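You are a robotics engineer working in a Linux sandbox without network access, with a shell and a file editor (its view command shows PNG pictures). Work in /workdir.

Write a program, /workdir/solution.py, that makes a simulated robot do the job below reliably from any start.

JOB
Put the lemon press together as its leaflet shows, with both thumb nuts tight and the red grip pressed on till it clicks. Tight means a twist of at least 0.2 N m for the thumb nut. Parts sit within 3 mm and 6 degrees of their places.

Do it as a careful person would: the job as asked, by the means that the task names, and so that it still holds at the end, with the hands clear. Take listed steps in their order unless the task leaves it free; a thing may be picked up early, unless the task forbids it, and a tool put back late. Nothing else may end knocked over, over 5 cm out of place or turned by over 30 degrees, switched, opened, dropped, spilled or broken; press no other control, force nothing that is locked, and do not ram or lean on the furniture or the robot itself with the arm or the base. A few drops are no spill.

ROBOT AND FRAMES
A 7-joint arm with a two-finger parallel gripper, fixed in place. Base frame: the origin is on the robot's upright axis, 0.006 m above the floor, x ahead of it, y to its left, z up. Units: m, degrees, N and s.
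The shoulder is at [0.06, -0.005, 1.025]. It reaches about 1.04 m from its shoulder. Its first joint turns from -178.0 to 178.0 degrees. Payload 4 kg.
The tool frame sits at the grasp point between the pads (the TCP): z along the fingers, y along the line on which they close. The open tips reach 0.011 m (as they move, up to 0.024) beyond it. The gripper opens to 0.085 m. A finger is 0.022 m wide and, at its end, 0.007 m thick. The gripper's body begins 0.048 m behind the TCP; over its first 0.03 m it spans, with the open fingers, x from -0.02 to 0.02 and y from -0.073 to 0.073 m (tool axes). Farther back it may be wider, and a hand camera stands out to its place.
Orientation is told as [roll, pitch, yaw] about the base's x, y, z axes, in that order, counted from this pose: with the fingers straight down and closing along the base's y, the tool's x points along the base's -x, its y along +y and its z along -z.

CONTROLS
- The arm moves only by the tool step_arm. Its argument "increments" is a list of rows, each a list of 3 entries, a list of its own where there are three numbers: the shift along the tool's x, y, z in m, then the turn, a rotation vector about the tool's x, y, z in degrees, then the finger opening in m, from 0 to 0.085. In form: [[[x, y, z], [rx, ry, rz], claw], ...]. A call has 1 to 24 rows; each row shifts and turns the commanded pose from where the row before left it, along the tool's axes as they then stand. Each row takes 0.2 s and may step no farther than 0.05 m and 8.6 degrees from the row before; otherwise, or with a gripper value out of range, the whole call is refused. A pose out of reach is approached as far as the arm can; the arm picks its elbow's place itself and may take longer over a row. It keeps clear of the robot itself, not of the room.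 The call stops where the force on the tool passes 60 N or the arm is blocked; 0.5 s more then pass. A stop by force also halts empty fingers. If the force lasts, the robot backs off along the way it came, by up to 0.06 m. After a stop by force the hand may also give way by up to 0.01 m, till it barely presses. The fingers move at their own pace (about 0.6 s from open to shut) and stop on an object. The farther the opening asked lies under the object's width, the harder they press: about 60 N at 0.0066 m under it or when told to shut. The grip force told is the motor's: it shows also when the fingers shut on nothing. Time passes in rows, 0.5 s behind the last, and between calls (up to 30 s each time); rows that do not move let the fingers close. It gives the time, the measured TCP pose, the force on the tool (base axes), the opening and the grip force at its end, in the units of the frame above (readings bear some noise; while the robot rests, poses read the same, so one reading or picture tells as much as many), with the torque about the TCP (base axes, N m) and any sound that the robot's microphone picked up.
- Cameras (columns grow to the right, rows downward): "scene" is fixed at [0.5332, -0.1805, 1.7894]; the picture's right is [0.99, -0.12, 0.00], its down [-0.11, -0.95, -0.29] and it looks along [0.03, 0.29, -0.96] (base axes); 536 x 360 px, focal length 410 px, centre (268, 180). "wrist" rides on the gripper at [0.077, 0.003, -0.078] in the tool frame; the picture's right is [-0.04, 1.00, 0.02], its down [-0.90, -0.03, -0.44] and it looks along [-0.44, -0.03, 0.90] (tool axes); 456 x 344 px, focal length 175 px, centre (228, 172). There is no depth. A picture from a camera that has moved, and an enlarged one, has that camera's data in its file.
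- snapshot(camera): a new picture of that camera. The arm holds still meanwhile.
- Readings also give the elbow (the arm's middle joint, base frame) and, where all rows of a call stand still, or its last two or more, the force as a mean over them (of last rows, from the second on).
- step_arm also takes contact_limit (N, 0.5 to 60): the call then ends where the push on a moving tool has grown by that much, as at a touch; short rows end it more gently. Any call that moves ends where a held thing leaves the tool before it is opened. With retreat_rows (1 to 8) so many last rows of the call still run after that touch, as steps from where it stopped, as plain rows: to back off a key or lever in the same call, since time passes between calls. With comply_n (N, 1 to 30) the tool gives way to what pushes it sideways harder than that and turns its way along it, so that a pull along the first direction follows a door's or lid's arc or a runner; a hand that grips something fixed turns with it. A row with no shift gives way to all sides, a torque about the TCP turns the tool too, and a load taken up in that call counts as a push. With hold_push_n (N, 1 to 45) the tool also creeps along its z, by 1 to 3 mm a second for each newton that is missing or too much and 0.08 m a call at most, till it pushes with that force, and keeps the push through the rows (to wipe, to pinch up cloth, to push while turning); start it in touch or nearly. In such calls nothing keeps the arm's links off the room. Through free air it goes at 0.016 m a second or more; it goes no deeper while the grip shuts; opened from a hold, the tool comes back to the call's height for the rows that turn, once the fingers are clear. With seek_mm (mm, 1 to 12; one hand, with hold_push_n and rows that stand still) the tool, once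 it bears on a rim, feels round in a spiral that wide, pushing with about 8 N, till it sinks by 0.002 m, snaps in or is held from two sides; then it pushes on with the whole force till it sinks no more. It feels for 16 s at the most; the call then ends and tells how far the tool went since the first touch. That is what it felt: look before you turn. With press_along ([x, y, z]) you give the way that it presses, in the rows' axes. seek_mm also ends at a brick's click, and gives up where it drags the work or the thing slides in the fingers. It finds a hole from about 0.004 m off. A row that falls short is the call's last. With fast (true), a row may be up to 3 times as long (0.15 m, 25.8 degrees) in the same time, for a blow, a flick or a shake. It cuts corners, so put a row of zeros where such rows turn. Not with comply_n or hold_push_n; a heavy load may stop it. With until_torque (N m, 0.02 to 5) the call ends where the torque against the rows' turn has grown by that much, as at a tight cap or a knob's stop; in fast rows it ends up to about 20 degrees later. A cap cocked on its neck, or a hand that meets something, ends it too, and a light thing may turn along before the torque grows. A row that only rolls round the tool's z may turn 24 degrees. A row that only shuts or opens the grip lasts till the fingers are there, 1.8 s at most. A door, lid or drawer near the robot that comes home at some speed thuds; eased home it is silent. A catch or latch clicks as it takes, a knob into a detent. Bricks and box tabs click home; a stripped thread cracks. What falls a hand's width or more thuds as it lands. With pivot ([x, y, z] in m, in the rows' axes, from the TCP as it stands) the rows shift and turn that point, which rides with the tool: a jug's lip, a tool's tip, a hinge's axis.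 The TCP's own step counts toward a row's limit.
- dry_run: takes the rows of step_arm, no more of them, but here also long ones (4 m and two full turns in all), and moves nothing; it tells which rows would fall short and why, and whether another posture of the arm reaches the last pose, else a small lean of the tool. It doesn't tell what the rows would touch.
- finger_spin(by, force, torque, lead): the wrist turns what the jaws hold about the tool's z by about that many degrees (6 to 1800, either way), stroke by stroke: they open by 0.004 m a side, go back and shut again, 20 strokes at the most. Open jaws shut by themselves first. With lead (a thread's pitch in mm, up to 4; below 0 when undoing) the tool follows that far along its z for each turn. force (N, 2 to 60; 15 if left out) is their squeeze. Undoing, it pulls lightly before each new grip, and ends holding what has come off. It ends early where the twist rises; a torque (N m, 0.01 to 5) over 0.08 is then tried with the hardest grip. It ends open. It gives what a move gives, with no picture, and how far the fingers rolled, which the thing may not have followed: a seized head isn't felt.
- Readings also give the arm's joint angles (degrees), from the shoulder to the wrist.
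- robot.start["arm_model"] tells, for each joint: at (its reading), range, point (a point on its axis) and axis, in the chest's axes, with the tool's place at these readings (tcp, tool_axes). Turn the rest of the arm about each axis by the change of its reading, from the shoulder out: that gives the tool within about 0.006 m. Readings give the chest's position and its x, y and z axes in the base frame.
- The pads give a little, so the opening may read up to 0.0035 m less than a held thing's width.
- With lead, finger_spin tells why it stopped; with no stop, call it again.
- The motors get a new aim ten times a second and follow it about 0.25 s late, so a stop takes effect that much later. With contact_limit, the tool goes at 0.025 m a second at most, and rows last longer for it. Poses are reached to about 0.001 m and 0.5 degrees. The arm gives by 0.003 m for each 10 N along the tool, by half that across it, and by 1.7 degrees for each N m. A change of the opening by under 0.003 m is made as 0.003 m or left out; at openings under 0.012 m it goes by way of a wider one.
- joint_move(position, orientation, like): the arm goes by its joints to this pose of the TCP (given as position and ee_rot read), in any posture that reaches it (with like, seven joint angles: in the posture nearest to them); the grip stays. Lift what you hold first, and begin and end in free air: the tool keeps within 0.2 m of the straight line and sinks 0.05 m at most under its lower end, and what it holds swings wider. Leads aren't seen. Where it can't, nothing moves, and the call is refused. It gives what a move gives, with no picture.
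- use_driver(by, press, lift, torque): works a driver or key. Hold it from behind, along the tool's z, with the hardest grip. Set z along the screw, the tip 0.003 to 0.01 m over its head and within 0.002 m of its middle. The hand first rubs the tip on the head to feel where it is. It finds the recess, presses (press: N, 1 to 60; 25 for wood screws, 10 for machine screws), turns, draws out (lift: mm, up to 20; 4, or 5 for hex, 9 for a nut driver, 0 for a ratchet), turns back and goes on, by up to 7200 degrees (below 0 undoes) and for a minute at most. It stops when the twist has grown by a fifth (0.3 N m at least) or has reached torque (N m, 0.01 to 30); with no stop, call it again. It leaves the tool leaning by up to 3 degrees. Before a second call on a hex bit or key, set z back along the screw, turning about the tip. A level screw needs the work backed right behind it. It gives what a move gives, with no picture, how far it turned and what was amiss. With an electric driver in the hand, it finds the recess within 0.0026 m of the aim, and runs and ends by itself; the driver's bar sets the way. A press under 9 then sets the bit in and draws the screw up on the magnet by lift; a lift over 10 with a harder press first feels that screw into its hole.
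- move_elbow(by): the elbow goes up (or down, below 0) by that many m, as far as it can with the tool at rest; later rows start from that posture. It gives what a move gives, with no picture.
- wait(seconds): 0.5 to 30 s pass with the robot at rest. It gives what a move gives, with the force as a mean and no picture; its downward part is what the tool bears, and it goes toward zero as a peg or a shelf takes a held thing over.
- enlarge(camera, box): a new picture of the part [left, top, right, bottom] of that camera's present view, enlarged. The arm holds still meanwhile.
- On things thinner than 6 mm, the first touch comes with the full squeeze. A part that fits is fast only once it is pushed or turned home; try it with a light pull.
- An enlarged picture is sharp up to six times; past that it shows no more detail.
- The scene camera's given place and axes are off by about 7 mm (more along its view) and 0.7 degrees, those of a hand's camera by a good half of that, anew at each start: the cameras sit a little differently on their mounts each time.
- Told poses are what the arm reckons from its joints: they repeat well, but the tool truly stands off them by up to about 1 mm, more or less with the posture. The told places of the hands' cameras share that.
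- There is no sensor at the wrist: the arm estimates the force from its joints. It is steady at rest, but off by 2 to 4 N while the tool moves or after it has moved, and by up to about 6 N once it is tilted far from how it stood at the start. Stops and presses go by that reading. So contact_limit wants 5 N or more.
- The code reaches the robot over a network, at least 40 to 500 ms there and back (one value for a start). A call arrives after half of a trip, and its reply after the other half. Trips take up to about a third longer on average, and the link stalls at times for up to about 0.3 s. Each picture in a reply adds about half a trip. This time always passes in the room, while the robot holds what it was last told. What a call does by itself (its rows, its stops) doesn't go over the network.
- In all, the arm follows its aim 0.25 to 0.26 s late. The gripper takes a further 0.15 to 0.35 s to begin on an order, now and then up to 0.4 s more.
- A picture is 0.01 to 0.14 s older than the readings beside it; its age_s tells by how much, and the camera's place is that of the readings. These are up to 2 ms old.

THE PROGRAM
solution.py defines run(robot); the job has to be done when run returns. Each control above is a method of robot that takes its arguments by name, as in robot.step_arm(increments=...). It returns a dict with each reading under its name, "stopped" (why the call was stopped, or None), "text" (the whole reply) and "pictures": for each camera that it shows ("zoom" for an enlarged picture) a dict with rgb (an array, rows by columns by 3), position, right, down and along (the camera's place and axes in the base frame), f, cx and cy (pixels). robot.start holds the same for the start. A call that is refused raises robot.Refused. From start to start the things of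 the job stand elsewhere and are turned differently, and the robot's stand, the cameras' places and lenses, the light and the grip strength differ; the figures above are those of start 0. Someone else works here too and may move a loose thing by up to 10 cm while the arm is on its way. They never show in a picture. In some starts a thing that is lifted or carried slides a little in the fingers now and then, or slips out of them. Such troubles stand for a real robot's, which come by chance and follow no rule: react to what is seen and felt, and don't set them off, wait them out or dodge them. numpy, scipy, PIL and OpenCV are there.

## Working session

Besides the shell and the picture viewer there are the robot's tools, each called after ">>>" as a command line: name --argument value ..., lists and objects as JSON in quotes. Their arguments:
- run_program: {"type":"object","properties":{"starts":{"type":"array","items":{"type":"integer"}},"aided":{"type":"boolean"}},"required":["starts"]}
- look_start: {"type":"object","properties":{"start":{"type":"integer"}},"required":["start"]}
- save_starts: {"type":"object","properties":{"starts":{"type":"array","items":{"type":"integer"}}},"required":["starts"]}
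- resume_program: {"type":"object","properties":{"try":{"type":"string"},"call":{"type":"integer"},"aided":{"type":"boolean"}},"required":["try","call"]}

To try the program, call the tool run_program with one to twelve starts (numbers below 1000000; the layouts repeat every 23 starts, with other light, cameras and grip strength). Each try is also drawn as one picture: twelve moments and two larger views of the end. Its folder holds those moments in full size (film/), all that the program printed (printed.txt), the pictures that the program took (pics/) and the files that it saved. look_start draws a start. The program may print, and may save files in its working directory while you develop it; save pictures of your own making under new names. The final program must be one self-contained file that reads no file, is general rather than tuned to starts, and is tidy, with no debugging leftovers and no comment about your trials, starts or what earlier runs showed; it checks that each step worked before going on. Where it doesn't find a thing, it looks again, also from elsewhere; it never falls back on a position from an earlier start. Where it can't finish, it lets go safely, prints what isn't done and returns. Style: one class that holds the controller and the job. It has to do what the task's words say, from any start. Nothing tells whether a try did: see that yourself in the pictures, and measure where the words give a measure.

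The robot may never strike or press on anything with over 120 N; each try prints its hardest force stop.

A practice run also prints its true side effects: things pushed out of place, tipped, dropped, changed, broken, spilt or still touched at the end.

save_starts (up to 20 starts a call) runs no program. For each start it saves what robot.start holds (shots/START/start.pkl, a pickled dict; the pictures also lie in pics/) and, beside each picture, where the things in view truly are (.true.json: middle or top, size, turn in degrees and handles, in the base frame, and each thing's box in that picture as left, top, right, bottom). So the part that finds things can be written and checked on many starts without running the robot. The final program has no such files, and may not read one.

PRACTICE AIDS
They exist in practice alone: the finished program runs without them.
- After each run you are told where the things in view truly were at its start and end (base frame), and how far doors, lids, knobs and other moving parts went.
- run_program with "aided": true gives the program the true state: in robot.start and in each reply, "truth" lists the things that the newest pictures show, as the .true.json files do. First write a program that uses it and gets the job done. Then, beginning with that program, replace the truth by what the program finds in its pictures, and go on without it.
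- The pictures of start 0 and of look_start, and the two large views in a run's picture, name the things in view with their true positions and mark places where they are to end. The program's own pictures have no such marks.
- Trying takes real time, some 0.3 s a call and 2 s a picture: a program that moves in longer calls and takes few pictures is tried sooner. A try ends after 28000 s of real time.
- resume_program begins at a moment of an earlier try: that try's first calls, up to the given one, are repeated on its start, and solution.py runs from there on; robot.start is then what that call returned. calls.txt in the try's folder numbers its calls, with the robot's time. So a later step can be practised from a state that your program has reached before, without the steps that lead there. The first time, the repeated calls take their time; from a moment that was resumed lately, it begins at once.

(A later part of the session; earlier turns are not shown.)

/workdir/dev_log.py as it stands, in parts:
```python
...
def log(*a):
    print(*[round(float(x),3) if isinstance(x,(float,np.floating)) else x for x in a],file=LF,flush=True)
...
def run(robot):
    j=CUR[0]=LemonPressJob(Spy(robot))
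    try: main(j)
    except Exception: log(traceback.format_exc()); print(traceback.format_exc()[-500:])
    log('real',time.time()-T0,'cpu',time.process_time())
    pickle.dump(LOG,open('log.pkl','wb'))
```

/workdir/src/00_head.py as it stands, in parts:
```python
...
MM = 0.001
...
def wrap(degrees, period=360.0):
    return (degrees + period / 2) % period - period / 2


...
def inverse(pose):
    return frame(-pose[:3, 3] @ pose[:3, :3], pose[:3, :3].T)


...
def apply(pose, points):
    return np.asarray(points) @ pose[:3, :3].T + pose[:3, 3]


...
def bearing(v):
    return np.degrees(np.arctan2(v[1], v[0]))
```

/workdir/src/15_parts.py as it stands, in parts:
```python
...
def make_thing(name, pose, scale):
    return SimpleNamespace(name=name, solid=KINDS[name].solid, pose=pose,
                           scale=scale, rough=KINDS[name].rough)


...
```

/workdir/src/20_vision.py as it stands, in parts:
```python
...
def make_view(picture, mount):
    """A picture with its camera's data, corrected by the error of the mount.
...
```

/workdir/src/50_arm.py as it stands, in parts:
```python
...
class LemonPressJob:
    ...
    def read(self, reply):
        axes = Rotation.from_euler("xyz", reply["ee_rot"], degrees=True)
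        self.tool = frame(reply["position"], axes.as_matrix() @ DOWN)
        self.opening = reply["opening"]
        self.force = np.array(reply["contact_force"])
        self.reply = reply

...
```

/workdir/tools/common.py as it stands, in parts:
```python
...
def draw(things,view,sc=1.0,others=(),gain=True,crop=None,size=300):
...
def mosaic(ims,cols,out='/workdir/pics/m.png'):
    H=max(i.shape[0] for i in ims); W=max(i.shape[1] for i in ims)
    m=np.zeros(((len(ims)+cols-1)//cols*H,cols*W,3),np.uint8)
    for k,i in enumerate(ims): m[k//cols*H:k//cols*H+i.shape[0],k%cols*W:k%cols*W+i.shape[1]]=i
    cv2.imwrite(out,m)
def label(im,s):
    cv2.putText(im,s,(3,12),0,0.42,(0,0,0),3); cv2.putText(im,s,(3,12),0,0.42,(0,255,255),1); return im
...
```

```bash
cd /workdir && cat > tools/L.sh <<'EOF'
#!/bin/bash
sed -E "s/\"joints allow a turn about the tool's z of\": \[[^]]*\],? ?//; s/'mean force': \[[^]]*\],? ?//; s/\{\}//; s/  +/ /g; s/\[ /[/g" "$1/log.txt"
EOF
chmod +x tools/L.sh; tools/L.sh runs/009_start3 | grep -m1 stopped;  for r in 3 7; do tools/L.sh runs/009_start$r | grep "stopped\|sound" | cut -c1-150; done; tools/L.sh runs/009_start3 | awk '/===== thumb/{c++} c==2' | grep -v "travel<\|held\|refit\|settle" | cut -c1-620
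```

```text
#75 t86 lower<put n24 [499.4 271.2 943.1] e[-0.7 -0.5 90.5] 0.4 F[2.2 -1.7 -0.4] T[-0.13 0.13 -0.11] o17.0 g32 {'stopped': "stopped in row 7: the force on the tool changed by as much as was asked; the commanded pose now lies on the row's line, as far along as the tool got", 'stopped in row 7': "the force on the tool changed by as much as was asked; the commanded pose now lies on the row's line, as far along as the tool got"}
#75 t86 lower<put n24 [499.4 271.2 943.1] e[-0.7 -0.5 90.5] 0.4 F[2.2 -1.7 -0.4] T[-0.13 0.13 -0.11] o17.0 g32 {'stopped': "stopped in row 7: the forc
#111 t131 lower<put n24 [454.2 131.8 929.1] e[0.1 1.6 76.6] 0.5 F[-0.7 0.6 1. ] T[-0.17 0.2 -0.04] o17.0 g30 {'stopped': "stopped in row 10: the force
#364 t448 lower<put n6 [459.3 142.1 891.7] e[1.4 -0.1 1.1] 0.3 F[-2.8 -0.4 1.4] T[0.08 -0.16 0.02] o14.4 g32 {'stopped': "stopped in row 6: the force 
#399 t488 lower<put n3 [483.2 202.6 930.6] e[1.5 -0. 11.8] 0.8 F[-1.1 -1.9 0.2] T[0.05 -0.18 0.27] o35.5 g36 {'stopped': "stopped in row 3: the force 
#471 t571 lower<put n10 [507. 262. 936.9] e[-0.4 -1. 13.2] 0.3 F[0.7 -1.2 0.8] T[-0.05 0.49 0.2 ] o28.5 g52 {'stopped': "stopped in row 4: the force o
#477 t749 put<main n0 [506.9 262.8 929. ] e[-0.1 0.8 -7.9] 99.9 F[-0.8 -0.6 -1.1] T[0.16 -0.07 0.01] o42.2 g0 {'stopped': 'the twist at the wrist rose
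#512 t789 lower<put n1 [458.2 142.5 937.1] e[0. -0.6 4. ] 0.4 F[-2.6 1.1 2.6] T[-0.43 -0.58 0.08] o27.4 g41 {'stopped': "stopped in row 1: the force o
#518 t964 put<main n0 [458.3 142.7 928.5] e[0.1 0.2 -8.6] 142.4 F[-0.9 -0.2 1.3] T[0. -0.14 0.29] o39.6 g0 {'stopped': 'the twist at the wrist rose to
#78 t101 lower<put n8 [442.7 -121.3 821.2] e[-0.4 -1.1 5.1] 0.3 F[-1.4 -0.5 -2.4] T[0.34 -0.23 -0.02] o16.7 g34 {'stopped': "stopped in row 8: the for
#116 t153 lower<put n7 [533.7 -192.8 821.6] e[0.4 0.6 4.4] 0.3 F[-1. 0.7 4.7] T[0.27 -0.34 0.18] o16.7 g43 {'stopped': "stopped in row 7: the force on
#152 t197 lower<put n4 [488.6 -155.7 818.2] e[1.1 0.7 3.4] 0.3 F[-2.4 0.8 0.7] T[-0.08 -0.39 0.1 ] o49.3 g16 {'stopped': "stopped in row 4: the force 
#224 t285 lower<put n8 [489.9 -156.6 846.7] e[-0.2 -0.4 3. ] 0.2 F[-1.9 -0.4 0.8] T[0.17 -0.22 -0.04] o72.1 g17 {'stopped': "stopped in row 8: the for
#440 t546 lower<put n7 [490.3 -156.4 941.1] e[0.7 -0.4 2.8] 0.3 F[0.2 0.7 1.4] T[0.08 0.05 0.1 ] o25.5 g44 {'stopped': "stopped in row 7: the force on
#475 t585 lower<put n1 [445.5 -109.9 944.9] e[-0.4 -0.8 5. ] 0.5 F[-2.3 1.9 3. ] T[-0.27 -0.31 0.13] o25.5 g44 {'stopped': "stopped in row 1: the forc
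#481 t776 put<main n0 [445.7 -109.3 940.5] e[0.2 0.6 -4.4] 45.8 F[-0.3 1.6 0.3] T[-0.23 -0.01 0.1 ] o38.4 g0 {'stopped': 'the twist at the wrist rose 
#516 t812 lower<put n1 [530.8 -202.6 945.3] e[0.4 -0.5 5.5] 0.2 F[0.1 0.6 0.2] T[-0.22 0.07 -0.05] o27.2 g54 {'stopped': "stopped in row 1: the force 
#522 t1004 put<main n0 [530. -203.4 940.9] e[-0.8 -0.8 -4.4] 2.1 F[-1.6 2.1 -0.1] T[-0.07 -0.31 0.09] o39.1 g0 {'stopped': 'the twist at the wrist ros
===== thumb nut
plan 0.502 0 180 0.0 0.043 cpu 0.02
#492 t768 take<main n6 [357.4 459.3 772.5] e[-0.7 -1.3 -0.1] 0.4 F[-1.5 -0.1 1.6] T[-0.13 0.01 0.01] o43.3 g0 
#494 t770 set_claw<take n1 [357.6 459.5 773. ] e[-0.5 -1.1 0.4] 0.4 F[-1.5 0.2 1.6] T[-0.16 0. 0.04] o27.4 g42 
#496 t772 take<main n3 [358. 460.2 812.7] e[-0.1 -0.4 0.1] 0.4 F[-3. -1.5 -1.5] T[0.03 -0.48 0.04] o27.4 g42 
 base base p229 d=[0.53 0.52 0.28] r=[0. 0. 0.7] sup 0.53 ev 231 sd [0.13 0.14 0.2 ] vs truth [-1.4 1.5 -1.3] tilt 0
 guide base p229 d=[0.03 -0.07 -0.01] r=[0. 0. 0.] sup 0.68 ev 75 sd [0.12 0.19 0.27] 
#506 t782 put<main n1 [458.6 142.4 948.1] e[0.2 0. -0.6] 0.3 F[-0.5 0. 0.2] T[-0.2 -0.06 0.14] o27.4 g41 
#511 t788 lower<put n8 [458.2 142.4 937.1] e[0. -0.7 0.2] 0.4 F[-1.2 0.2 1.1] T[-0.26 -0.48 0.04] o27.4 g41 
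#512 t789 lower<put n1 [458.2 142.5 937.1] e[0. -0.6 4. ] 0.4 F[-2.6 1.1 2.6] T[-0.43 -0.58 0.08] o27.4 g41 {'stopped': "stopped in row 1: the force on the tool changed by as much as was asked; the commanded pose now lies on the row's line, as far along as the tool got", 'stopped in row 1': "the force on the tool changed by as much as was asked; the commanded pose now lies on the row's line, as far along as the tool got"}
foot 185.147 of 178.0 0.0
#514 t858 put<main n0 [458.2 143. 932.6] e[-0. 0.5 -4.5] 89.8 F[-1.2 0.6 0.4] T[-0.17 0.01 -0.08] o40.3 g0 {'fingers rolled': 990.0, 'strokes': 6}
 {'by': 1800, 'force': 20, 'torque': 0.3, 'lead': 1.25} []
#516 t921 put<main n0 [458.1 142.7 930. ] e[-0.1 0.2 -7.1] 90.2 F[-1.7 -0.8 0.9] T[0.2 -0.31 0.16] o39.2 g0 {'fingers rolled': 720.0, 'strokes': 5}
 {'by': 1800, 'force': 20, 'torque': 0.3, 'lead': 1.25} []
#518 t964 put<main n0 [458.3 142.7 928.5] e[0.1 0.2 -8.6] 142.4 F[-0.9 -0.2 1.3] T[0. -0.14 0.29] o39.6 g0 {'stopped': 'the twist at the wrist rose to the torque asked for', 'fingers rolled': 321.0, 'strokes': 4}
 {'by': 1800, 'force': 20, 'torque': 0.3, 'lead': 1.25} []
#520 t965 set_claw<put n1 [458.2 142.7 928.5] e[-0.1 0. 0. ] 0.1 F[-0.9 -0.4 1.2] T[0.01 -0.15 0.29] o31.4 g0 
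#521 t967 put<main n3 [458. 142.7 948.7] e[-0.3 0. 0.2] 0.0 F[-0.7 -0.4 0.2] T[-0.13 -0.02 0.07] o31.4 g0 
#522 t968 put<main n1 [458. 142.6 948.6] e[-0.3 -0.1 -0.3] 0.1 F[-0.7 -0.4 0.1] T[-0.1 0. 0.08] o31.4 g0 
 seated thumb nut p237 d=[-0.17 0.1 -0.62] r=[0.4 -0.4 15.7] sup 0.67 ev 71 sd [0.31 0.3 0.27] vs truth [-0.6 1.4 -0.8] tilt 0
===== palm grip
plan 0.285 0 150 0.0 0.056 cpu 0.229
#533 t982 take<main n8 [652. 6.5 772.3] e[-0.9 -0.3 -0.3] 0.3 F[-0.9 -1.3 2.1] T[0.01 -0.19 0.12] o55.5 g0 
#535 t984 set_claw<take n1 [652.1 6.5 772.9] e[-0.8 -0.3 0.3] 0.2 F[-0.9 -1.4 2. ] T[0.01 -0.19 0.11] o39.6 g31 
#537 t986 take<main n3 [652.3 6.3 812.9] e[-0.6 -0.5 0.3] 0.2 F[-1.5 0.6 -0.9] T[-0.14 -0.02 0.17] o39.6 g32 
 base base p247 d=[-0.48 0.78 0.31] r=[0. 0. -0.5] sup 0.54 ev 242 sd [0.15 0.17 0.34] vs truth [-0.9 2.3 -1. ] tilt 0
 guide domed plunger p247 d=[-0.02 -1.12 0.06] r=[0. -0. 0.] sup 0.35 ev 70 sd [0.16 0.15 0.27] vs truth [-1. 1.4 -0.5] tilt 0
#547 t996 put<main n1 [483.2 204.5 970.5] e[0.6 0.6 0.1] 0.1 F[-1.3 -0.4 0.4] T[0. -0.05 0.02] o39.6 g32 
#552 t1002 lower<put n8 [483.1 203.3 958.2] e[0.5 -0. -0.6] 0.3 F[-0.4 -0.7 1.3] T[0.12 0.12 0.19] o39.6 g31 
#553 t1003 lower<put n1 [483.4 203.4 956.3] e[0.8 0.1 -0.8] 0.3 F[-0.9 -0.7 0.1] T[0.12 0.07 0.09] o39.6 g32 
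#554 t1005 lower<put n6 [483.2 203.7 952.7] e[0.6 0.4 1.4] 0.2 F[-1.3 -0.9 4.3] T[0. 0. 0.06] o39.6 g32 
foot 199.735 of 200.6 0.0
#556 t1009 put<main n15 [485.6 205.9 930.6] e[3. 2.6 -20.7] 1.1 F[-5.5 -2.3 33.3] T[0. -0.24 0.34] o39.2 g31 {'heard': 'snap'}
 {'hold_push_n': 42, 'press_along': [0.0021166331162451946, 0.0050654097649676265, 0.999984930630539]} []
#557 t1012 set_claw<put n1 [486. 206.1 930.2] e[0.4 0.2 -0.4] 0.1 F[-1. -1.2 0.7] T[0.1 -0.01 0.24] o45.1 g0 
#558 t1013 put<main n3 [483. 204.2 931.6] e[-2.6 -1.7 -19. ] 1.2 F[-0.3 0.1 0.5] T[0.06 -0.04 0.12] o45.1 g0 
#559 t1014 put<main n1 [482.9 204.1 928. ] e[-0.1 -0.1 -0.1] 0.1 F[-0.4 0.8 1.6] T[-0.06 -0.03 0.04] o45.1 g0 
 seated palm grip p252 d=[0.45 0. -1.66] r=[0.2 0.3 150.1] sup 0.80 ev 88 sd [0.37 0.4 0.26] vs truth [-1.6 0.4 -1.4] tilt 0
real 1647.014 cpu 23.744
```

```bash
cd /workdir && tools/L.sh runs/009_start0 | awk '/=====/{c++} c>=1&&c<=2' | grep -v "settle\|held free" | cut -c1-200
```

```text
===== short sleeve
plan 7.903 -40 75 0.0 0.035 cpu 1.017
#49 t49 travel<take n22 [206.3 277.2 875.2] e[-0.1 -0.2 -1.1] 0.2 F[0.9 -1.8 1.5] T[-0.12 0.2 0.54] o34.7 g0 
#51 t50 travel<take n2 [183.5 348.3 875.3] e[-0.6 -0.4 -1. ] 0.4 F[0.4 -2.4 0.5] T[0.1 -0.16 0.24] o34.7 g0 
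 refit short sleeve p34 d=[1.28 1.17 0.17] r=[0. 0. 0.] sup 0.71 ev 126 sd [0.27 0.11 0.24] vs truth [1.3 0.7 0.1] tilt 0
#53 t52 travel<take n3 [196.8 311.6 829.1] e[-0.2 0. -0.5] 0.3 F[1.1 -2.2 0.4] T[-0.08 0.08 0.3 ] o34.7 g0 
 refit short sleeve p35 d=[0.03 0.03 -0.01] r=[0. 0. 0.] sup 0.69 ev 182 sd [0.24 0.1 0.18] vs truth [1.3 0.7 0.1] tilt 0
#55 t54 take<main n9 [196.4 311.9 796.1] e[-0.7 0.3 -0.4] 0.2 F[-0.4 -2.4 1.6] T[0.06 0.08 0.4 ] o34.7 g0 
 refit short sleeve p36 d=[-0.03 -0. 0.04] r=[0. 0. 0.] sup 0.67 ev 228 sd [0.2 0.08 0.13] vs truth [1.3 0.7 0.1] tilt 0
#57 t56 set_claw<take n1 [196.4 311.9 796.1] e[-0.7 0.3 -0.4] 0.2 F[-0.3 -2.4 1.6] T[0.07 0.08 0.39] o17.9 g41 
 held short sleeve p37 d=[-0.23 0.44 0.11] r=[-0.1 0. 0.1] sup 0.60 ev 36 sd [0.43 0.24 0.48] vs truth [1.5 1.2 0.2] tilt 0
#59 t58 take<main n3 [197. 311.4 836.6] e[-0.1 -0.2 0.1] 0.3 F[0.8 -2.7 0.4] T[0.2 0.11 0.27] o17.2 g35 
 held short sleeve p38 d=[-0.05 0.05 0.05] r=[0. -0. -0.] sup 0.32 ev 19 sd [0.75 0.25 0.68] vs truth [2.2 0.8 6.7] tilt 1
#61 t63 travel<sight_seat n24 [410.4 187.6 934.1] e[-1.1 1.2 0.4] 0.1 F[0.1 -2.2 0.2] T[0.05 -0.13 0.07] o17.2 g35 
#62 t67 travel<sight_seat n17 [570.1 93.8 991.9] e[0.1 -0.1 -0.1] 0.3 F[-0.2 -3. -1.5] T[0.41 0.21 -0.03] o17.2 g35 
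#65 t69 travel<sight_seat n5 [659.8 98.7 992. ] e[-0.1 0.5 -0. ] 0.2 F[-0.5 -3. -1.3] T[0.32 -0.07 0.12] o17.2 g35 
 base base p42 d=[-0.92 1.03 -0.99] r=[0. 0. 0.2] sup 0.53 ev 738 sd [0.05 0.16 0.15] vs truth [-1.4 0.3 0. ] tilt 0
 guide base p42 d=[0.09 0.63 -0.38] r=[0. 0. 0.] sup 0.45 ev 57 sd [0.13 0.34 0.24] 
#68 t71 travel<put n4 [614.3 97.7 991. ] e[-0.2 -0. -0. ] 0.0 F[-0.2 -3.3 0. ] T[0.2 -0.03 0.1 ] o17.2 g35 
 held short sleeve p43 d=[0.03 -0.34 0.01] r=[0.1 0. -0. ] sup 0.41 ev 24 sd [0.66 0.24 0.65] vs truth [-0.8 2.3 6.1] tilt 0
#70 t72 put<main n1 [614.2 97.3 988.6] e[-0. -0.4 -0.4] 0.1 F[-0.2 -3.7 -0.1] T[0.29 -0.02 0.15] o17.2 g35 
#75 t76 lower<put n8 [614.7 98.6 976.8] e[-0.3 -0. -0.6] 0.4 F[0.3 -0.7 -0.5] T[0.5 -0.14 0.15] o17.2 g35 
#76 t82 lower<put n24 [615. 98.2 861.3] e[0. -0.4 0.6] 0.3 F[0.8 -3. -0.2] T[0.24 -0.05 0.27] o17.2 g35 
#77 t84 lower<put n9 [614.8 98.9 819.8] e[-0.2 0.3 2.9] 0.2 F[-0.2 -2.2 1.9] T[0.16 -0.02 0.29] o17.2 g35 
#78 t86 lower<put n10 [614.6 99. 819.8] e[-0.4 0.4 12.3] 0.2 F[-0.3 -1.9 -0.7] T[0.17 -0.07 0.23] o17.2 g35 {'stopped': "stopped in row 5: the force on the tool changed by as much as was asked; the co
foot 24.532 of 18.0 0.0
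#80 t87 set_claw<put n1 [614.6 97.8 819.3] e[0. -1.2 -0.5] 0.1 F[-0.1 -2. -0.8] T[0.11 -0.05 0.2 ] o23.0 g0 
#81 t88 put<main n3 [614.7 97.9 839.9] e[0.1 -1.1 0.1] 0.0 F[-0.3 -3.4 -0.4] T[0.23 -0.01 -0.17] o23.0 g0 
#82 t90 put<main n6 [615.2 98.5 997.8] e[0.6 -0.5 0.3] 0.2 F[0.7 -2.2 -0.1] T[-0.05 0.13 0.16] o23.0 g0 
#83 t91 travel<put n2 [570. 95.3 997.7] e[0.3 -1.3 0.2] 0.2 F[0.4 -2.9 0.3] T[0.41 0.04 0.14] o23.0 g0 
#85 t92 travel<put n3 [659.9 101.1 997. ] e[0.4 -0.3 -0.5] 0.2 F[0.2 -3.6 0.1] T[0.23 0.05 0.04] o23.0 g0 
 seated short sleeve p47 d=[-0.06 -1.17 -0.57] r=[0. 0.1 75.1] sup 0.71 ev 115 sd [0.17 0.26 0.43] vs truth [-1. 1.1 -1.1] tilt 0
===== short sleeve
plan 8.207 -40 180 0.0 0.035 cpu 0.555
#87 t96 travel<take n12 [539.1 330.8 874.9] e[-1.1 -0.8 -0.4] 0.4 F[1.6 -1.8 -1.3] T[0.15 0. 0.19] o34.3 g0 
#89 t97 travel<take n3 [461.1 314.4 875.2] e[-0.6 -1.9 -0.1] 0.2 F[1.5 -2.7 -0.4] T[0.23 0.1 0.22] o34.3 g0 
 refit short sleeve p49 d=[-1.02 1.15 0.85] r=[0. 0. 0.] sup 0.74 ev 132 sd [0.1 0.26 0.23] vs truth [-1.1 0.6 -0.2] tilt 0
#91 t98 travel<take n3 [499.8 324.5 829.3] e[-0.1 -0.6 -0. ] 0.6 F[0.1 -2.3 -0.9] T[0.06 0.12 0.02] o34.3 g0 
 refit short sleeve p50 d=[-0.03 -0.09 0.18] r=[0. 0. 0.] sup 0.64 ev 167 sd [0.08 0.24 0.18] vs truth [-1.2 0.5 -0. ] tilt 0
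#93 t101 take<main n9 [499.4 323.4 795.5] e[-0.5 -1.6 -0.8] 0.4 F[1.4 -2.3 -0.7] T[0.14 0.05 0.24] o34.3 g0 
 refit short sleeve p51 d=[0.01 0.04 -0.01] r=[0. 0. 0.] sup 0.61 ev 207 sd [0.07 0.2 0.14] vs truth [-1.2 0.6 -0.1] tilt 0
#95 t103 set_claw<take n1 [499.4 323.3 795.8] e[-0.5 -1.7 -0.5] 0.4 F[2.3 -2.5 -1.4] T[0.23 0.17 0.27] o17.2 g35 
 held short sleeve p52 d=[-0.2 1.27 0.19] r=[-0.2 -0.1 0.1] sup 0.54 ev 33 sd [0.44 0.25 0.49] vs truth [-0.4 1.6 -0.1] tilt 1
#97 t104 take<main n3 [500. 323.8 835.9] e[0.1 -1.2 -0.4] 0.4 F[-0.3 -2.7 -0.5] T[0.24 -0.11 -0.02] o17.2 g35 
 held short sleeve p53 d=[-0.39 0.21 0.2 ] r=[-0.1 -0.1 0.1] sup 0.65 ev 39 sd [0.43 0.23 0.48] vs truth [-1. 1.4 0.1] tilt 1
#99 t110 travel<sight_seat n24 [568.9 301.3 936.9] e[-0.1 -1.4 0.3] 0.2 F[-0.2 -1.7 -0.3] T[0.05 -0.08 0.05] o17.2 g35 
#100 t113 travel<sight_seat n15 [615.4 286.8 990.9] e[-0.7 -0.8 -0. ] 0.2 F[0.7 -1.6 0.8] T[0.12 -0.08 0.02] o17.2 g35 
#103 t115 travel<sight_seat n5 [575.1 206.6 991. ] e[-0.1 -0.8 0.1] 0.2 F[0.6 -0.8 2.2] T[0.09 0.05 0.2 ] o17.2 g35 
 base base p57 d=[2.55 -1.54 0.52] r=[0. 0. 0.3] sup 0.38 ev 461 sd [0.13 0.11 0.16] vs truth [1.1 -0.3 0.6] tilt 0
 guide base p57 d=[-0.06 -0.14 -0.06] r=[0. 0. 0.] sup 0.48 ev 60 sd [0.29 0.19 0.24] 
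#106 t117 travel<put n4 [598.5 245.4 991.3] e[0.8 -0.3 -0.1] 0.1 F[0.4 -1.1 2.2] T[0.02 -0.08 0.19] o17.2 g35 
 held short sleeve p58 d=[0.45 -0.23 -0. ] r=[-0. -0. 0.] sup 0.57 ev 34 sd [0.43 0.23 0.48] vs truth [1.6 -0.2 1.2] tilt 0
#108 t118 put<main n1 [598.2 245. 990. ] e[0. -0.8 0.3] 0.2 F[0.8 -1.2 2.6] T[0.1 0.05 0.24] o17.2 g35 
#112 t122 lower<put n9 [597.6 246. 978.1] e[-0.2 -1.4 -0. ] 0.4 F[1.2 -1.3 1.2] T[0.2 0.12 0.23] o17.2 g35 
#113 t127 lower<put n24 [597.5 246.3 862.1] e[-0.3 -1.1 1. ] 0.4 F[1.2 -1.3 0.6] T[0.16 -0.07 0.39] o17.2 g35 
#114 t130 lower<put n9 [597.7 246.3 818.6] e[-0.1 -1.1 1.5] 0.4 F[1.6 -1.7 2.2] T[0.15 0.22 0.25] o17.2 g35 
#115 t132 lower<put n8 [597.9 246.4 814.4] e[0.1 -1. 4.8] 0.4 F[1.2 -2.3 3. ] T[0.23 0.13 0.26] o17.2 g35 {'stopped': "stopped in row 8: the force on the tool changed by as much as was asked; the comm
foot 18.307 of 18.0 0.0
#117 t133 set_claw<put n1 [597.8 246.5 814.3] e[-0.1 0.1 -0.1] 0.0 F[1.1 -2. 2.5] T[0.25 0.13 0.26] o23.0 g0 
#118 t134 put<main n3 [597.4 246.3 834.1] e[-0.5 -0.1 -0.3] 0.0 F[1.1 -2.1 1.4] T[0.04 0.15 -0.04] o23.0 g0 
#119 t136 put<main n6 [596.9 245.5 992. ] e[-1. -0.9 -0.1] 0.1 F[0.9 -0.9 0.5] T[0.13 0.05 0.05] o23.0 g0 
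#120 t137 travel<put n2 [617.2 286.9 991.4] e[-0.8 0.3 -0.7] 0.1 F[0.8 -2.5 2. ] T[0.35 0.04 -0.04] o23.0 g0 
#122 t139 travel<put n3 [576.8 206.3 991.6] e[-1. 0.1 -0.5] 0.1 F[2.2 -0.9 1.4] T[0.12 0.3 0.08] o23.0 g0 
 seated short sleeve p62 d=[-0.06 0.48 -0.17] r=[-0.4 0. 179.9] sup 0.74 ev 120 sd [0.24 0.2 0.41] vs truth [1.1 -0.3 -0.2] tilt 0
```

```bash
cd /workdir && cat > tools/L.sh <<'EOF'
#!/bin/bash
sed -E "s/\"joints allow a turn about the tool's z of\": \[[^]]*\],? ?//; s/'mean force': \[[^]]*\],? ?//; s/\{\}//; s/  +/ /g; s/\[ /[/g; s/, 'stopped in row [0-9]+': \"[^\"]*\"//; s/the force on the tool changed by as much[^\"]*/touch/" "$1/log.txt"
EOF
tools/L.sh runs/009_start0 | awk '/=====/{c++} c>=3' | grep "=====\|stopped\|heard\|held [^f]\|^foot" | sed -E 's/ sd \[[^]]*\]//; s/T\[[^]]*\]//' | cut -c1-230
cat > tools/v.py <<'EOF'
exec(open('/workdir/tools/common.py').read())
# v.py run cols scale [-n] idx|a:b ...
L=loadlog(sys.argv[1]); cols=int(sys.argv[2]); sc=float(sys.argv[3]); idx=[]
for a in sys.argv[4:]:
    if a.isdigit(): idx.append(int(a))
    elif ':' in a: idx+=range(*map(int,a.split(':')))
ims=[]
for i in idx:
    v=logview(L[i]); T=[] if '-n' in sys.argv else v.held+(v.press+v.loose if '-a' in sys.argv else [])
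    ims.append(label(draw(T,v,sc),'%d %s'%(i,L[i]['tag'])))
mosaic(ims,cols)
EOF
cat >> tools/common.py <<'EOF'
def loadlog(run):
    if not os.path.exists(run): run=glob.glob('/workdir/runs/*'+run.replace('_','_start'))[0]
    return pickle.load(open(run+'/log.pkl','rb'))
def logpic(p): return dict(p,rgb=cv2.imdecode(p['rgb'],1)) if p['rgb'].ndim<3 else p
def logview(p,mount=None):
    v=make_view(logpic(p),p['mount'] if mount is None else mount); v.tag=p['tag']; v.truth=p['truth']
    for k in ('held','press','loose'): setattr(v,k,[make_thing(*t) for t in p.get(k,[])])
    return v
EOF
```

```text
===== steel beaker
 held steel beaker p67 d=[-0.19 -0.35 0.03] r=[0. -0.1 0. ] sup 0.61 ev 77 vs truth [-0.4 -0.5 -0.3] tilt 0
 held steel beaker p68 d=[-0.13 0.15 0.05] r=[-0. -0. -0.] sup 0.61 ev 76 vs truth [-0.8 0.1 -0.1] tilt 0
 held steel beaker p73 d=[0.34 -0.29 0.17] r=[-0. 0.1 -0. ] sup 0.66 ev 82 vs truth [-0.1 0.4 -0.9] tilt 0
foot 16.993 of 18.0 0.0
===== ring bridge
 held ring bridge p82 d=[-0.12 1.5 0.02] r=[-0.2 -0.2 0.5] sup 0.72 ev 144 vs truth [0.6 -0.2 -0.8] tilt 0
 held ring bridge p83 d=[-0.42 0.11 -0.22] r=[0. -0.3 -0.2] sup 0.61 ev 122 vs truth [1.1 -0.5 -0.6] tilt 0
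 held ring bridge p90 d=[0.7 -0.66 0.08] r=[-0. 0.1 2. ] sup 0.34 ev 69 vs truth [-0.4 0.1 0. ] tilt 0
#190 t213 lower<put n9 [610.3 172.2 936.4] e[0.4 -0.9 6.8] 0.5 F[0.4 -1.9 0.2]  o71.8 g29 {'stopped': "stopped in row 8: touch"}
foot 190.458 of 78.0 0.0
===== pip strainer
 held pip strainer p99 d=[0.09 -1.65 0.04] r=[0. -0.1 0. ] sup 0.73 ev 152 vs truth [-0.5 -0.2 -1.2] tilt 0
 held pip strainer p100 d=[0.08 -0.24 0.15] r=[-0. 0.1 -0. ] sup 0.68 ev 142 vs truth [-0.6 0.5 -0.2] tilt 0
 held pip strainer p105 d=[-0.04 0.02 0.11] r=[-0.1 0. -0. ] sup 0.74 ev 155 vs truth [-0.6 -1. -1.3] tilt 0
#219 t238 put<main n21 [611. 175.1 945.1] e[0.2 0.5 96.7] 0.6 F[0.3 -2.2 -0.1]  o75.3 g16 {'stopped': "stopped in row 4: touch"}
#220 t241 settle<put n10 [615.7 179. 911. ] e[4.9 4.4 62.6] 2.4 F[1. -2.1 2.9]  o79.6 g38 {'stopped': 'stopped in row 10: the force on the tool passed its limit at 74 N (the readings are from after the stop); the commanded pose is
#221 t242 settle<put n7 [618.9 180.1 910.8] e[8.1 5.5 62.4] 3.5 F[0.6 -4.7 4.4]  o80.0 g55 {'stopped': 'stopped in row 6: the force on the tool passed its limit at 75 N (the readings are from after the stop); the commanded pose is
#222 t244 settle<put n7 [620.6 180. 910.7] e[9.8 5.4 62.3] 3.3 F[-0.1 -2.3 4.1]  o80.3 g55 {'stopped': 'stopped in row 6: the force on the tool passed its limit at 73 N (the readings are from after the stop); the commanded pose is
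#224 t246 lower<put n24 [621.5 180.4 910.8] e[0.9 0.4 35.8] 0.4 F[0.6 -1.8 2.9]  o80.0 g55 {'stopped': "stopped in row 4: touch", 'stops so far': '3, the hardest at 75 N'}
foot 155.797 of 79.8 0.0
#227 t248 put<main n3 [620. 180.6 931.1] e[-1.5 0.2 0.3] 0.4 F[-1.3 -2.1 -0.7]  o81.9 g0 {'heard': 'thud', 'stops so far': '3, the hardest at 75 N'}
===== reamer cone
 held reamer cone p114 d=[-0.01 0.88 0.01] r=[0. -0. -0.] sup 0.39 ev 19 vs truth [1.5 -0.5 0.8] tilt 0
 held reamer cone p115 d=[-0.12 1.17 0.04] r=[0. -0. -0.] sup 0.61 ev 29 vs truth [0.9 -0.3 0.9] tilt 0
 held reamer cone p120 d=[0.1 0.34 -0.02] r=[-0. -0. 0.] sup 0.70 ev 30 vs truth [-0.4 -0.3 0.7] tilt 1
foot 92.971 of 89.5 0.006
===== domed plunger
 held domed plunger p129 d=[0.05 0.9 0. ] r=[-0. -0. -0.] sup 0.59 ev 94 vs truth [-0.5 0.1 0. ] tilt 0
 held domed plunger p130 d=[0.09 0.24 0. ] r=[0. 0. 0.] sup 0.60 ev 93 vs truth [-0.4 0.2 -0.5] tilt 0
 held domed plunger p135 d=[-0.24 -0.15 -0.13] r=[0. -0.1 0. ] sup 0.51 ev 80 vs truth [-0.7 -0.1 -1. ] tilt 0
foot 88.615 of 92.0 0.0
===== long sleeve
 held long sleeve p144 d=[1.19 1.86 0.11] r=[-0.2 -0.1 0. ] sup 0.65 ev 35 vs truth [-0.6 0.1 -0.8] tilt 0
 held long sleeve p145 d=[0.06 -0.32 -0.01] r=[-0.1 -0. 0. ] sup 0.67 ev 36 vs truth [-1.4 0.4 -0.5] tilt 0
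 held long sleeve p150 d=[-0.62 0.12 -0.06] r=[-0.1 -0. 0. ] sup 0.65 ev 35 vs truth [-1.2 -0.2 -0.7] tilt 1
foot 83.4 of 86.0 0.0
===== long sleeve
 held long sleeve p159 d=[-0.05 0.27 -0. ] r=[0. -0. -0.] sup 0.09 ev 5 vs truth [1.9 2.9 0.3] tilt 0
 held long sleeve p160 d=[0.37 0.01 0.02] r=[-0. -0. 0.] sup 0.10 ev 5 vs truth [2.2 3.2 0.4] tilt 0
 held long sleeve p165 d=[0.11 -0.16 0.01] r=[-0. -0. 0.] sup 0.11 ev 5 vs truth [-4.3 0.2 -0.2] tilt 0
#366 t395 lower<put n8 [611.4 235.8 1001.8] e[-1.5 -1.7 4.4] 0.7 F[0.9 -1.1 0.7]  o15.6 g44 {'stopped': "stopped in row 8: touch", 'stops so far': '3, the hardest at 75 N'}
foot 190.957 of 86.0 0.0
#370 t399 put<main n4 [611.1 236.8 1112.3] e[-0.3 1. -0.5] 0.1 F[0.5 -1.5 -0.6]  o20.3 g0 {'heard': 'thud', 'stops so far': '3, the hardest at 75 N'}
===== crossbar
 held crossbar p174 d=[-0.89 0.56 0.01] r=[-0.1 -0.1 4.8] sup 0.51 ev 82 vs truth [-1.5 -0.5 -1.3] tilt 0
 held crossbar p175 d=[-0.22 0.03 0.02] r=[0.1 -0. 0.1] sup 0.55 ev 87 vs truth [-1.1 -0.4 -1.4] tilt 0
 held crossbar p182 d=[0.13 -0.04 0. ] r=[0. -0.1 0.1] sup 0.48 ev 77 vs truth [-0.5 -0.5 -1.5] tilt 0
foot 164.769 of 168.0 0.0
===== guide bush
 held guide bush p191 d=[-0.08 -0.37 -0.06] r=[0. -0.2 0. ] sup 0.58 ev 52 vs truth [-0.1 0.9 0.2] tilt 0
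 held guide bush p192 d=[0.01 -0.33 0.02] r=[0.1 -0.2 0. ] sup 0.56 ev 51 vs truth [-0.2 1.1 0.1] tilt 0
 held guide bush p197 d=[-0.2 0.31 -0.12] r=[0. -0.1 0. ] sup 0.59 ev 53 vs truth [-0.2 0.6 -0.7] tilt 0
foot 165.809 of 168.2 0.0
===== thumb nut
 held thumb nut p206 d=[-0.45 -1.03 -0.04] r=[0. -0. -1.9] sup 0.45 ev 20 vs truth [-0.1 0.2 0.3] tilt 0
 held thumb nut p207 d=[-0.32 0.04 -0.02] r=[0. -0. -2.] sup 0.59 ev 25 vs truth [-0. -0.4 0.4] tilt 0
 held thumb nut p212 d=[-0.38 -0.03 -0.05] r=[0. -0. -1.5] sup 0.67 ev 29 vs truth [-0.3 -0.1 -0.6] tilt 0
#474 t494 lower<put n2 [613.6 108. 943. ] e[0.7 0.5 6.8] 0.3 F[1.3 -1.7 0.4]  o27.3 g47 {'stopped': "stopped in row 2: touch", 'stops so far': '3, the hardest at 75 N'}
foot 186.132 of 178.0 0.0
#480 t676 put<main n0 [612.6 108.9 936.2] e[-1. 0.9 -6.8] 136.1 F[0.6 -1.6 0.3]  o41.0 g0 {'stopped': 'the twist at the wrist rose to the torque asked for', 'stops so far': '3, the hardest at 75 N', 'fingers rolled': 513.0, 'strok
===== thumb nut
```

```bash
cd /workdir && python3 tools/v.py 009_0 4 0.85 37 38 83 90 91 156 159 174 && cat > tools/moves.py <<'EOF'
exec(open('/workdir/tools/common.py').read())
for run in sys.argv[1:]:
    L=loadlog(run); last={}; rel=None
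    for i,p in enumerate(L):
        for n,ts in p['truth'].items():
            if n in last and len(ts)==len(last[n]) and n.split()[-1] not in p['tag'].split()[:1]*bool(p['held'] or L[i-1]['held']):
                for t in ts:
                    d=min((np.subtract(t['centre'],o['centre']) for o in last[n]),key=np.linalg.norm)
                    if np.linalg.norm(d)>.0045: print(run,'pic',i,'call',p['n'],p['tag'],'|',n,'moved',(d/MM).round(),'to',t['centre'],'tilt',t.get('tilt'))
            last[n]=ts
        if p['held'] and p['held'][0][0] in p['truth']:
            n=p['held'][0][0]; t=min(p['truth'][n],key=lambda t:np.linalg.norm(t['centre']-p['tool'][:3,3]))
            r=np.r_[apply(inverse(p['tool']),t['centre'])/MM,wrap(t['yaw']-bearing(p['tool'][:,1]),180),t['tilt']]
            if rel is not None and (abs(r-rel)>1.9).any(): print(run,'pic',i,'call',p['n'],p['tag'],'| slid',(r-rel).round(1))
            rel=r
        else: rel=None
EOF
python3 tools/moves.py 009_0 009_3 009_7
```

```text
009_0 pic 38 call 60 sleeve sight_held | slid [ 4.6  0.7  4.7 -7.1  1. ]
009_0 pic 84 call 176 bridge sight_seat | slid [-0.4  0.3  0.5 -5.7  0. ]
009_0 pic 106 call 223 strainer put | ring bridge moved [9. 6. 0.] to [0.62, 0.179, 0.924] tilt 0
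009_0 pic 106 call 223 strainer put | slid [  5.2   1.2 -34.4  -2.    0. ]
009_0 pic 108 call 230 strainer put | ring bridge moved [  54.  -42. -169.] to [0.674, 0.137, 0.755] tilt 180
009_0 pic 116 call 247 cone sight_seat | slid [ 0.9  0.5 -0.9  5.8  1. ]
009_0 pic 120 call 253 cone sight_held | slid [-0.  -0.9 -0.1  3.5  0. ]
009_0 pic 138 call 302 plunger put | reamer cone moved [ 4.  1. -5.] to [0.608, 0.172, 0.798] tilt 74
009_0 pic 161 call 354 sleeve sight_seat | slid [   0.7    0.1    0.2 -179.8    0. ]
009_0 pic 217 call 481 nut put | short sleeve moved [7. 1. 0.] to [0.614, 0.242, 0.781] tilt 0
009_0 pic 217 call 481 nut put | slid [  0.7   0.3   0.7 -44.6   0. ]
009_0 pic 222 call 495 nut take | thumb nut moved [46. 28.  0.] to [0.532, 0.583, 0.742] tilt 0
009_3 pic 45 call 76 sleeve put | slid [-0.5  0.2  0.3  1.1  2. ]
009_3 pic 54 call 98 sleeve sight_seat | slid [ 0.9 -2.9 -1.3  0.7  0. ]
009_3 pic 84 call 169 bridge sight_seat | slid [-2.5 -0.9  0.6 -0.4  1. ]
009_3 pic 101 call 208 strainer sight_seat | slid [ 1.6 -2.  -0.1  0.1  0. ]
009_3 pic 105 call 214 strainer sight_held | slid [ -0.1   0.4   0.7 179.9   1. ]
009_3 pic 176 call 386 crossbar sight_seat | slid [-1.1  2.1  0.1 -0.5  0. ]
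009_3 pic 184 call 400 crossbar put | slid [ 0.4 -0.4  0.7 -0.5  3. ]
009_3 pic 217 call 478 nut put | slid [2.8 0.5 0.4 0.4 0. ]
009_3 pic 233 call 515 nut put | slid [-1.  -1.4 -1.5 -3.8  0. ]
009_3 pic 235 call 519 nut put | slid [  0.9  -0.5  -0.5 120.8   0. ]
009_3 pic 244 call 540 grip sight_seat | slid [ -1.    0.7  -0.4 179.7   0. ]
009_3 pic 248 call 546 grip sight_held | slid [  -0.2   -0.9    0.1 -179.6    0. ]
009_7 pic 45 call 79 sleeve put | slid [-0.1 -0.4  0.7 -2.2  0. ]
009_7 pic 73 call 144 beaker sight_held | slid [  0.4  -0.8  -0.1 179.5   0. ]
009_7 pic 161 call 353 sleeve sight_seat | slid [ -0.3   0.5  -0.  179.7   0. ]
009_7 pic 233 call 519 nut put | slid [ 1.5  0.3  1.  10.2  0. ]
009_7 pic 235 call 523 nut put | slid [ -0.1  -0.7   0.7 -58.6   0. ]
```

View /workdir/pics/m.png

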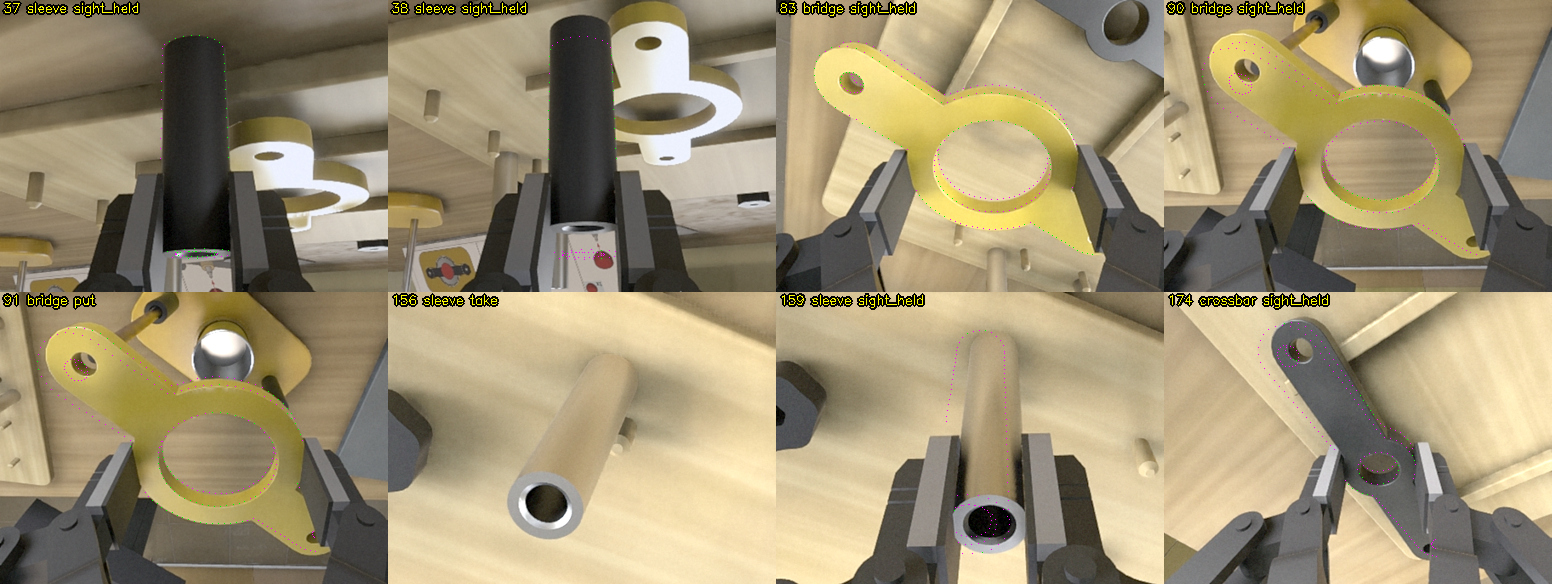

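```bash
cd /workdir && tools/L.sh runs/009_start0 | awk '/=====/{c++} c==9||c==13' | grep "=====\|refit\|take\|held.*p159" | sed -E 's/ sd \[[^]]*\]//; s/T\[[^]]*\]//; s/\{.stops so far.*//' | cut -c1-170; cat > tools/stat.py <<'EOF'
import re,sys,glob,numpy as np
np.set_printoptions(suppress=True,linewidth=200,precision=2)
R={}
for pat in sys.argv[2:]:
  for f in glob.glob('/workdir/runs/'+pat+'/log.txt'):
    for l in open(f):
        m=re.match(r'  (.*?) p\d+ d=\[(.*?)\] r=\[(.*?)\] sup (\S+) ev (\S+)',l)
        if m and re.match(sys.argv[1],m[1]): R.setdefault(m[1],[]).append([*map(float,(m[2]+' '+m[3]).split()),float(m[4]),float(m[5])])
for k,r in sorted(R.items()):
    r=np.array(r); print('%-26s n%3d'%(k,len(r)),'d',np.median(r[:,:3],0),'mad',1.48*np.median(abs(r[:,:3]-np.median(r[:,:3],0)),0),'r',np.median(r[:,3:5],0),'sup',np.percentile(r[:,6],[0,10,50]),'ev %d'%np.median(r[:,7]))
EOF
python3 tools/stat.py 'held free|guide|base' '009_start[37]'
```

```text
===== long sleeve
#341 t375 travel<take n9 [482.2 393.5 905.8] e[-4. -1.8 -0.3] 0.6 F[0. -1.2 -0.2]  o31.6 g0 
#343 t376 travel<take n3 [442.7 323.9 906.3] e[-3.5 -2.1 0.2] 0.7 F[-0.5 -0.5 -0.7]  o31.6 g0 
 refit long sleeve p156 d=[0.81 2.44 1.45] r=[0. 0. 0.] sup 0.68 ev 89 vs truth [-1. 0.1 0.4] tilt 0
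#345 t377 travel<take n3 [462.5 361.6 861.4] e[-4.5 -1.5 -0. ] 0.7 F[1.1 -2.2 -0.2]  o31.6 g0 
 refit long sleeve p157 d=[0.04 0.04 -0.21] r=[0. 0. 0.] sup 0.64 ev 125 vs truth [-1. 0.2 0.2] tilt 0
#347 t380 take<main n9 [462.9 361.4 826.7] e[-4.1 -1.8 -0.7] 0.7 F[0. -1.8 -0.7]  o31.6 g0 
 refit long sleeve p158 d=[0.04 -0.02 0.16] r=[0. 0. 0.] sup 0.66 ev 170 vs truth [-0.9 0.1 0.3] tilt 0
#349 t381 set_claw<take n1 [462.9 361.3 826.9] e[-4.1 -1.9 -0.5] 0.7 F[0. -1.7 -0.7]  o15.6 g43 
 held long sleeve p159 d=[-0.05 0.27 -0. ] r=[0. -0. -0.] sup 0.09 ev 5 vs truth [1.9 2.9 0.3] tilt 0
 held free long sleeve p159 d=[-0.25 3.02 0.03] r=[-1.8 -0.3 0. ] sup 0.14 ev 7 vs truth [1.2 1.6 0.3] tilt 0
#351 t383 take<main n3 [463.9 361.7 868. ] e[-3.1 -1.5 0.6] 0.7 F[0.5 -2.1 -0.5]  o15.6 g43 
===== thumb nut
#489 t688 travel<take n24 [502.5 498.3 872.3] e[0.5 0.5 -0. ] 0.3 F[0.7 -3.3 -0.9]  o44.1 g0 
#490 t689 travel<take n6 [466. 588.1 843.4] e[1.3 0.5 1. ] 0.2 F[0.7 -1.7 -0.7]  o44.1 g0 
#492 t691 travel<take n3 [509.8 521.5 843.2] e[1.5 1. 0.8] 0.3 F[1. -2.2 -0.5]  o44.1 g0 
 refit thumb nut p221 d=[-1.19 0.43 0.3 ] r=[0. 0. -7.4] sup 0.16 ev 18 vs truth [-0.7 -0.5 -0.5] tilt 0
#494 t693 travel<take n3 [486.8 555. 784.3] e[1.5 0.5 0.5] 0.3 F[-0.3 -2.6 -0.3]  o44.1 g0 
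 refit thumb nut p222 d=[-0.15 -0.21 -0.04] r=[0. 0. -16.3] sup 0.51 ev 86 vs truth [-46.9 -28.7 -0.5] tilt 0
#496 t695 take<main n6 [486.9 555.6 762.8] e[1.8 1.3 0.2] 0.3 F[0.8 -2.6 -1. ]  o44.1 g0 
 refit thumb nut p223 d=[0.02 0.02 0.07] r=[0. 0. -1.1] sup 0.42 ev 91 vs truth [-46.9 -28.7 -0.4] tilt 0
#498 t696 set_claw<take n1 [487. 555.6 763. ] e[1.9 1.3 0.4] 0.3 F[0.9 -2.6 -1. ]  o20.7 g0 
base base                  n 28 d [0.01 0.   0.17] mad [0.68 0.99 0.52] r [0. 0.] sup [0.37 0.38 0.46] ev 362
guide base                 n 22 d [ 0.03 -0.1  -0.04] mad [0.17 0.21 0.36] r [0. 0.] sup [0.39 0.47 0.51] ev 68
guide domed plunger        n  4 d [-0.24 -0.17  0.55] mad [0.64 0.49 0.09] r [0. 0.] sup [0.35 0.36 0.45] ev 96
guide pip strainer         n  4 d [-0.06 -0.26 -0.32] mad [0.05 0.27 0.55] r [0. 0.] sup [0.63 0.66 0.72] ev 293
guide ring bridge          n  2 d [-0.16 -0.05 -0.6 ] mad [0.3  0.37 0.26] r [0. 0.] sup [0.5  0.51 0.54] ev 241
held free crossbar         n  6 d [-0.06 -0.32  0.82] mad [0.25 1.1  0.83] r [-0.15  0.2 ] sup [0.47 0.52 0.6 ] ev 94
held free domed plunger    n  6 d [-0.12  0.15 -0.01] mad [0.2  0.27 0.28] r [ 0.  -0.1] sup [0.5  0.53 0.58] ev 86
held free guide bush       n  6 d [-0.62 -0.26  0.28] mad [0.21 0.61 0.2 ] r [ 0.1 -1. ] sup [0.58 0.59 0.66] ev 51
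held free long sleeve      n 12 d [-0.2  -0.03 -0.07] mad [0.18 0.4  0.13] r [-0.1 -0.1] sup [0.65 0.66 0.71] ev 36
held free palm grip        n  6 d [-0.12  0.22  0.19] mad [0.18 0.42 0.18] r [ 0.1 -0.2] sup [0.73 0.74 0.8 ] ev 34
held free pip strainer     n  6 d [-0.12  0.07 -0.2 ] mad [0.2  0.39 0.04] r [ 0.   -0.05] sup [0.69 0.71 0.78] ev 162
held free reamer cone      n  6 d [ 0.06 -0.2  -0.09] mad [0.08 0.55 0.09] r [ 0.1 -0.1] sup [0.68 0.68 0.69] ev 32
held free ring bridge      n  6 d [-0.12  0.3   0.18] mad [0.3  0.55 0.11] r [ 0.15 -0.25] sup [0.54 0.54 0.64] ev 128
held free short sleeve     n 12 d [-0.46 -0.13  0.45] mad [0.21 0.4  0.5 ] r [-0.25 -0.1 ] sup [0.68 0.68 0.73] ev 43
held free steel beaker     n  6 d [-0.24  0.17  0.04] mad [0.14 0.64 0.27] r [-0.1  -0.15] sup [0.63 0.64 0.66] ev 82
held free thumb nut        n 12 d [-0.03 -0.11  0.09] mad [0.38 0.54 0.26] r [ 0.1 -0.1] sup [0.69 0.74 0.79] ev 36
```

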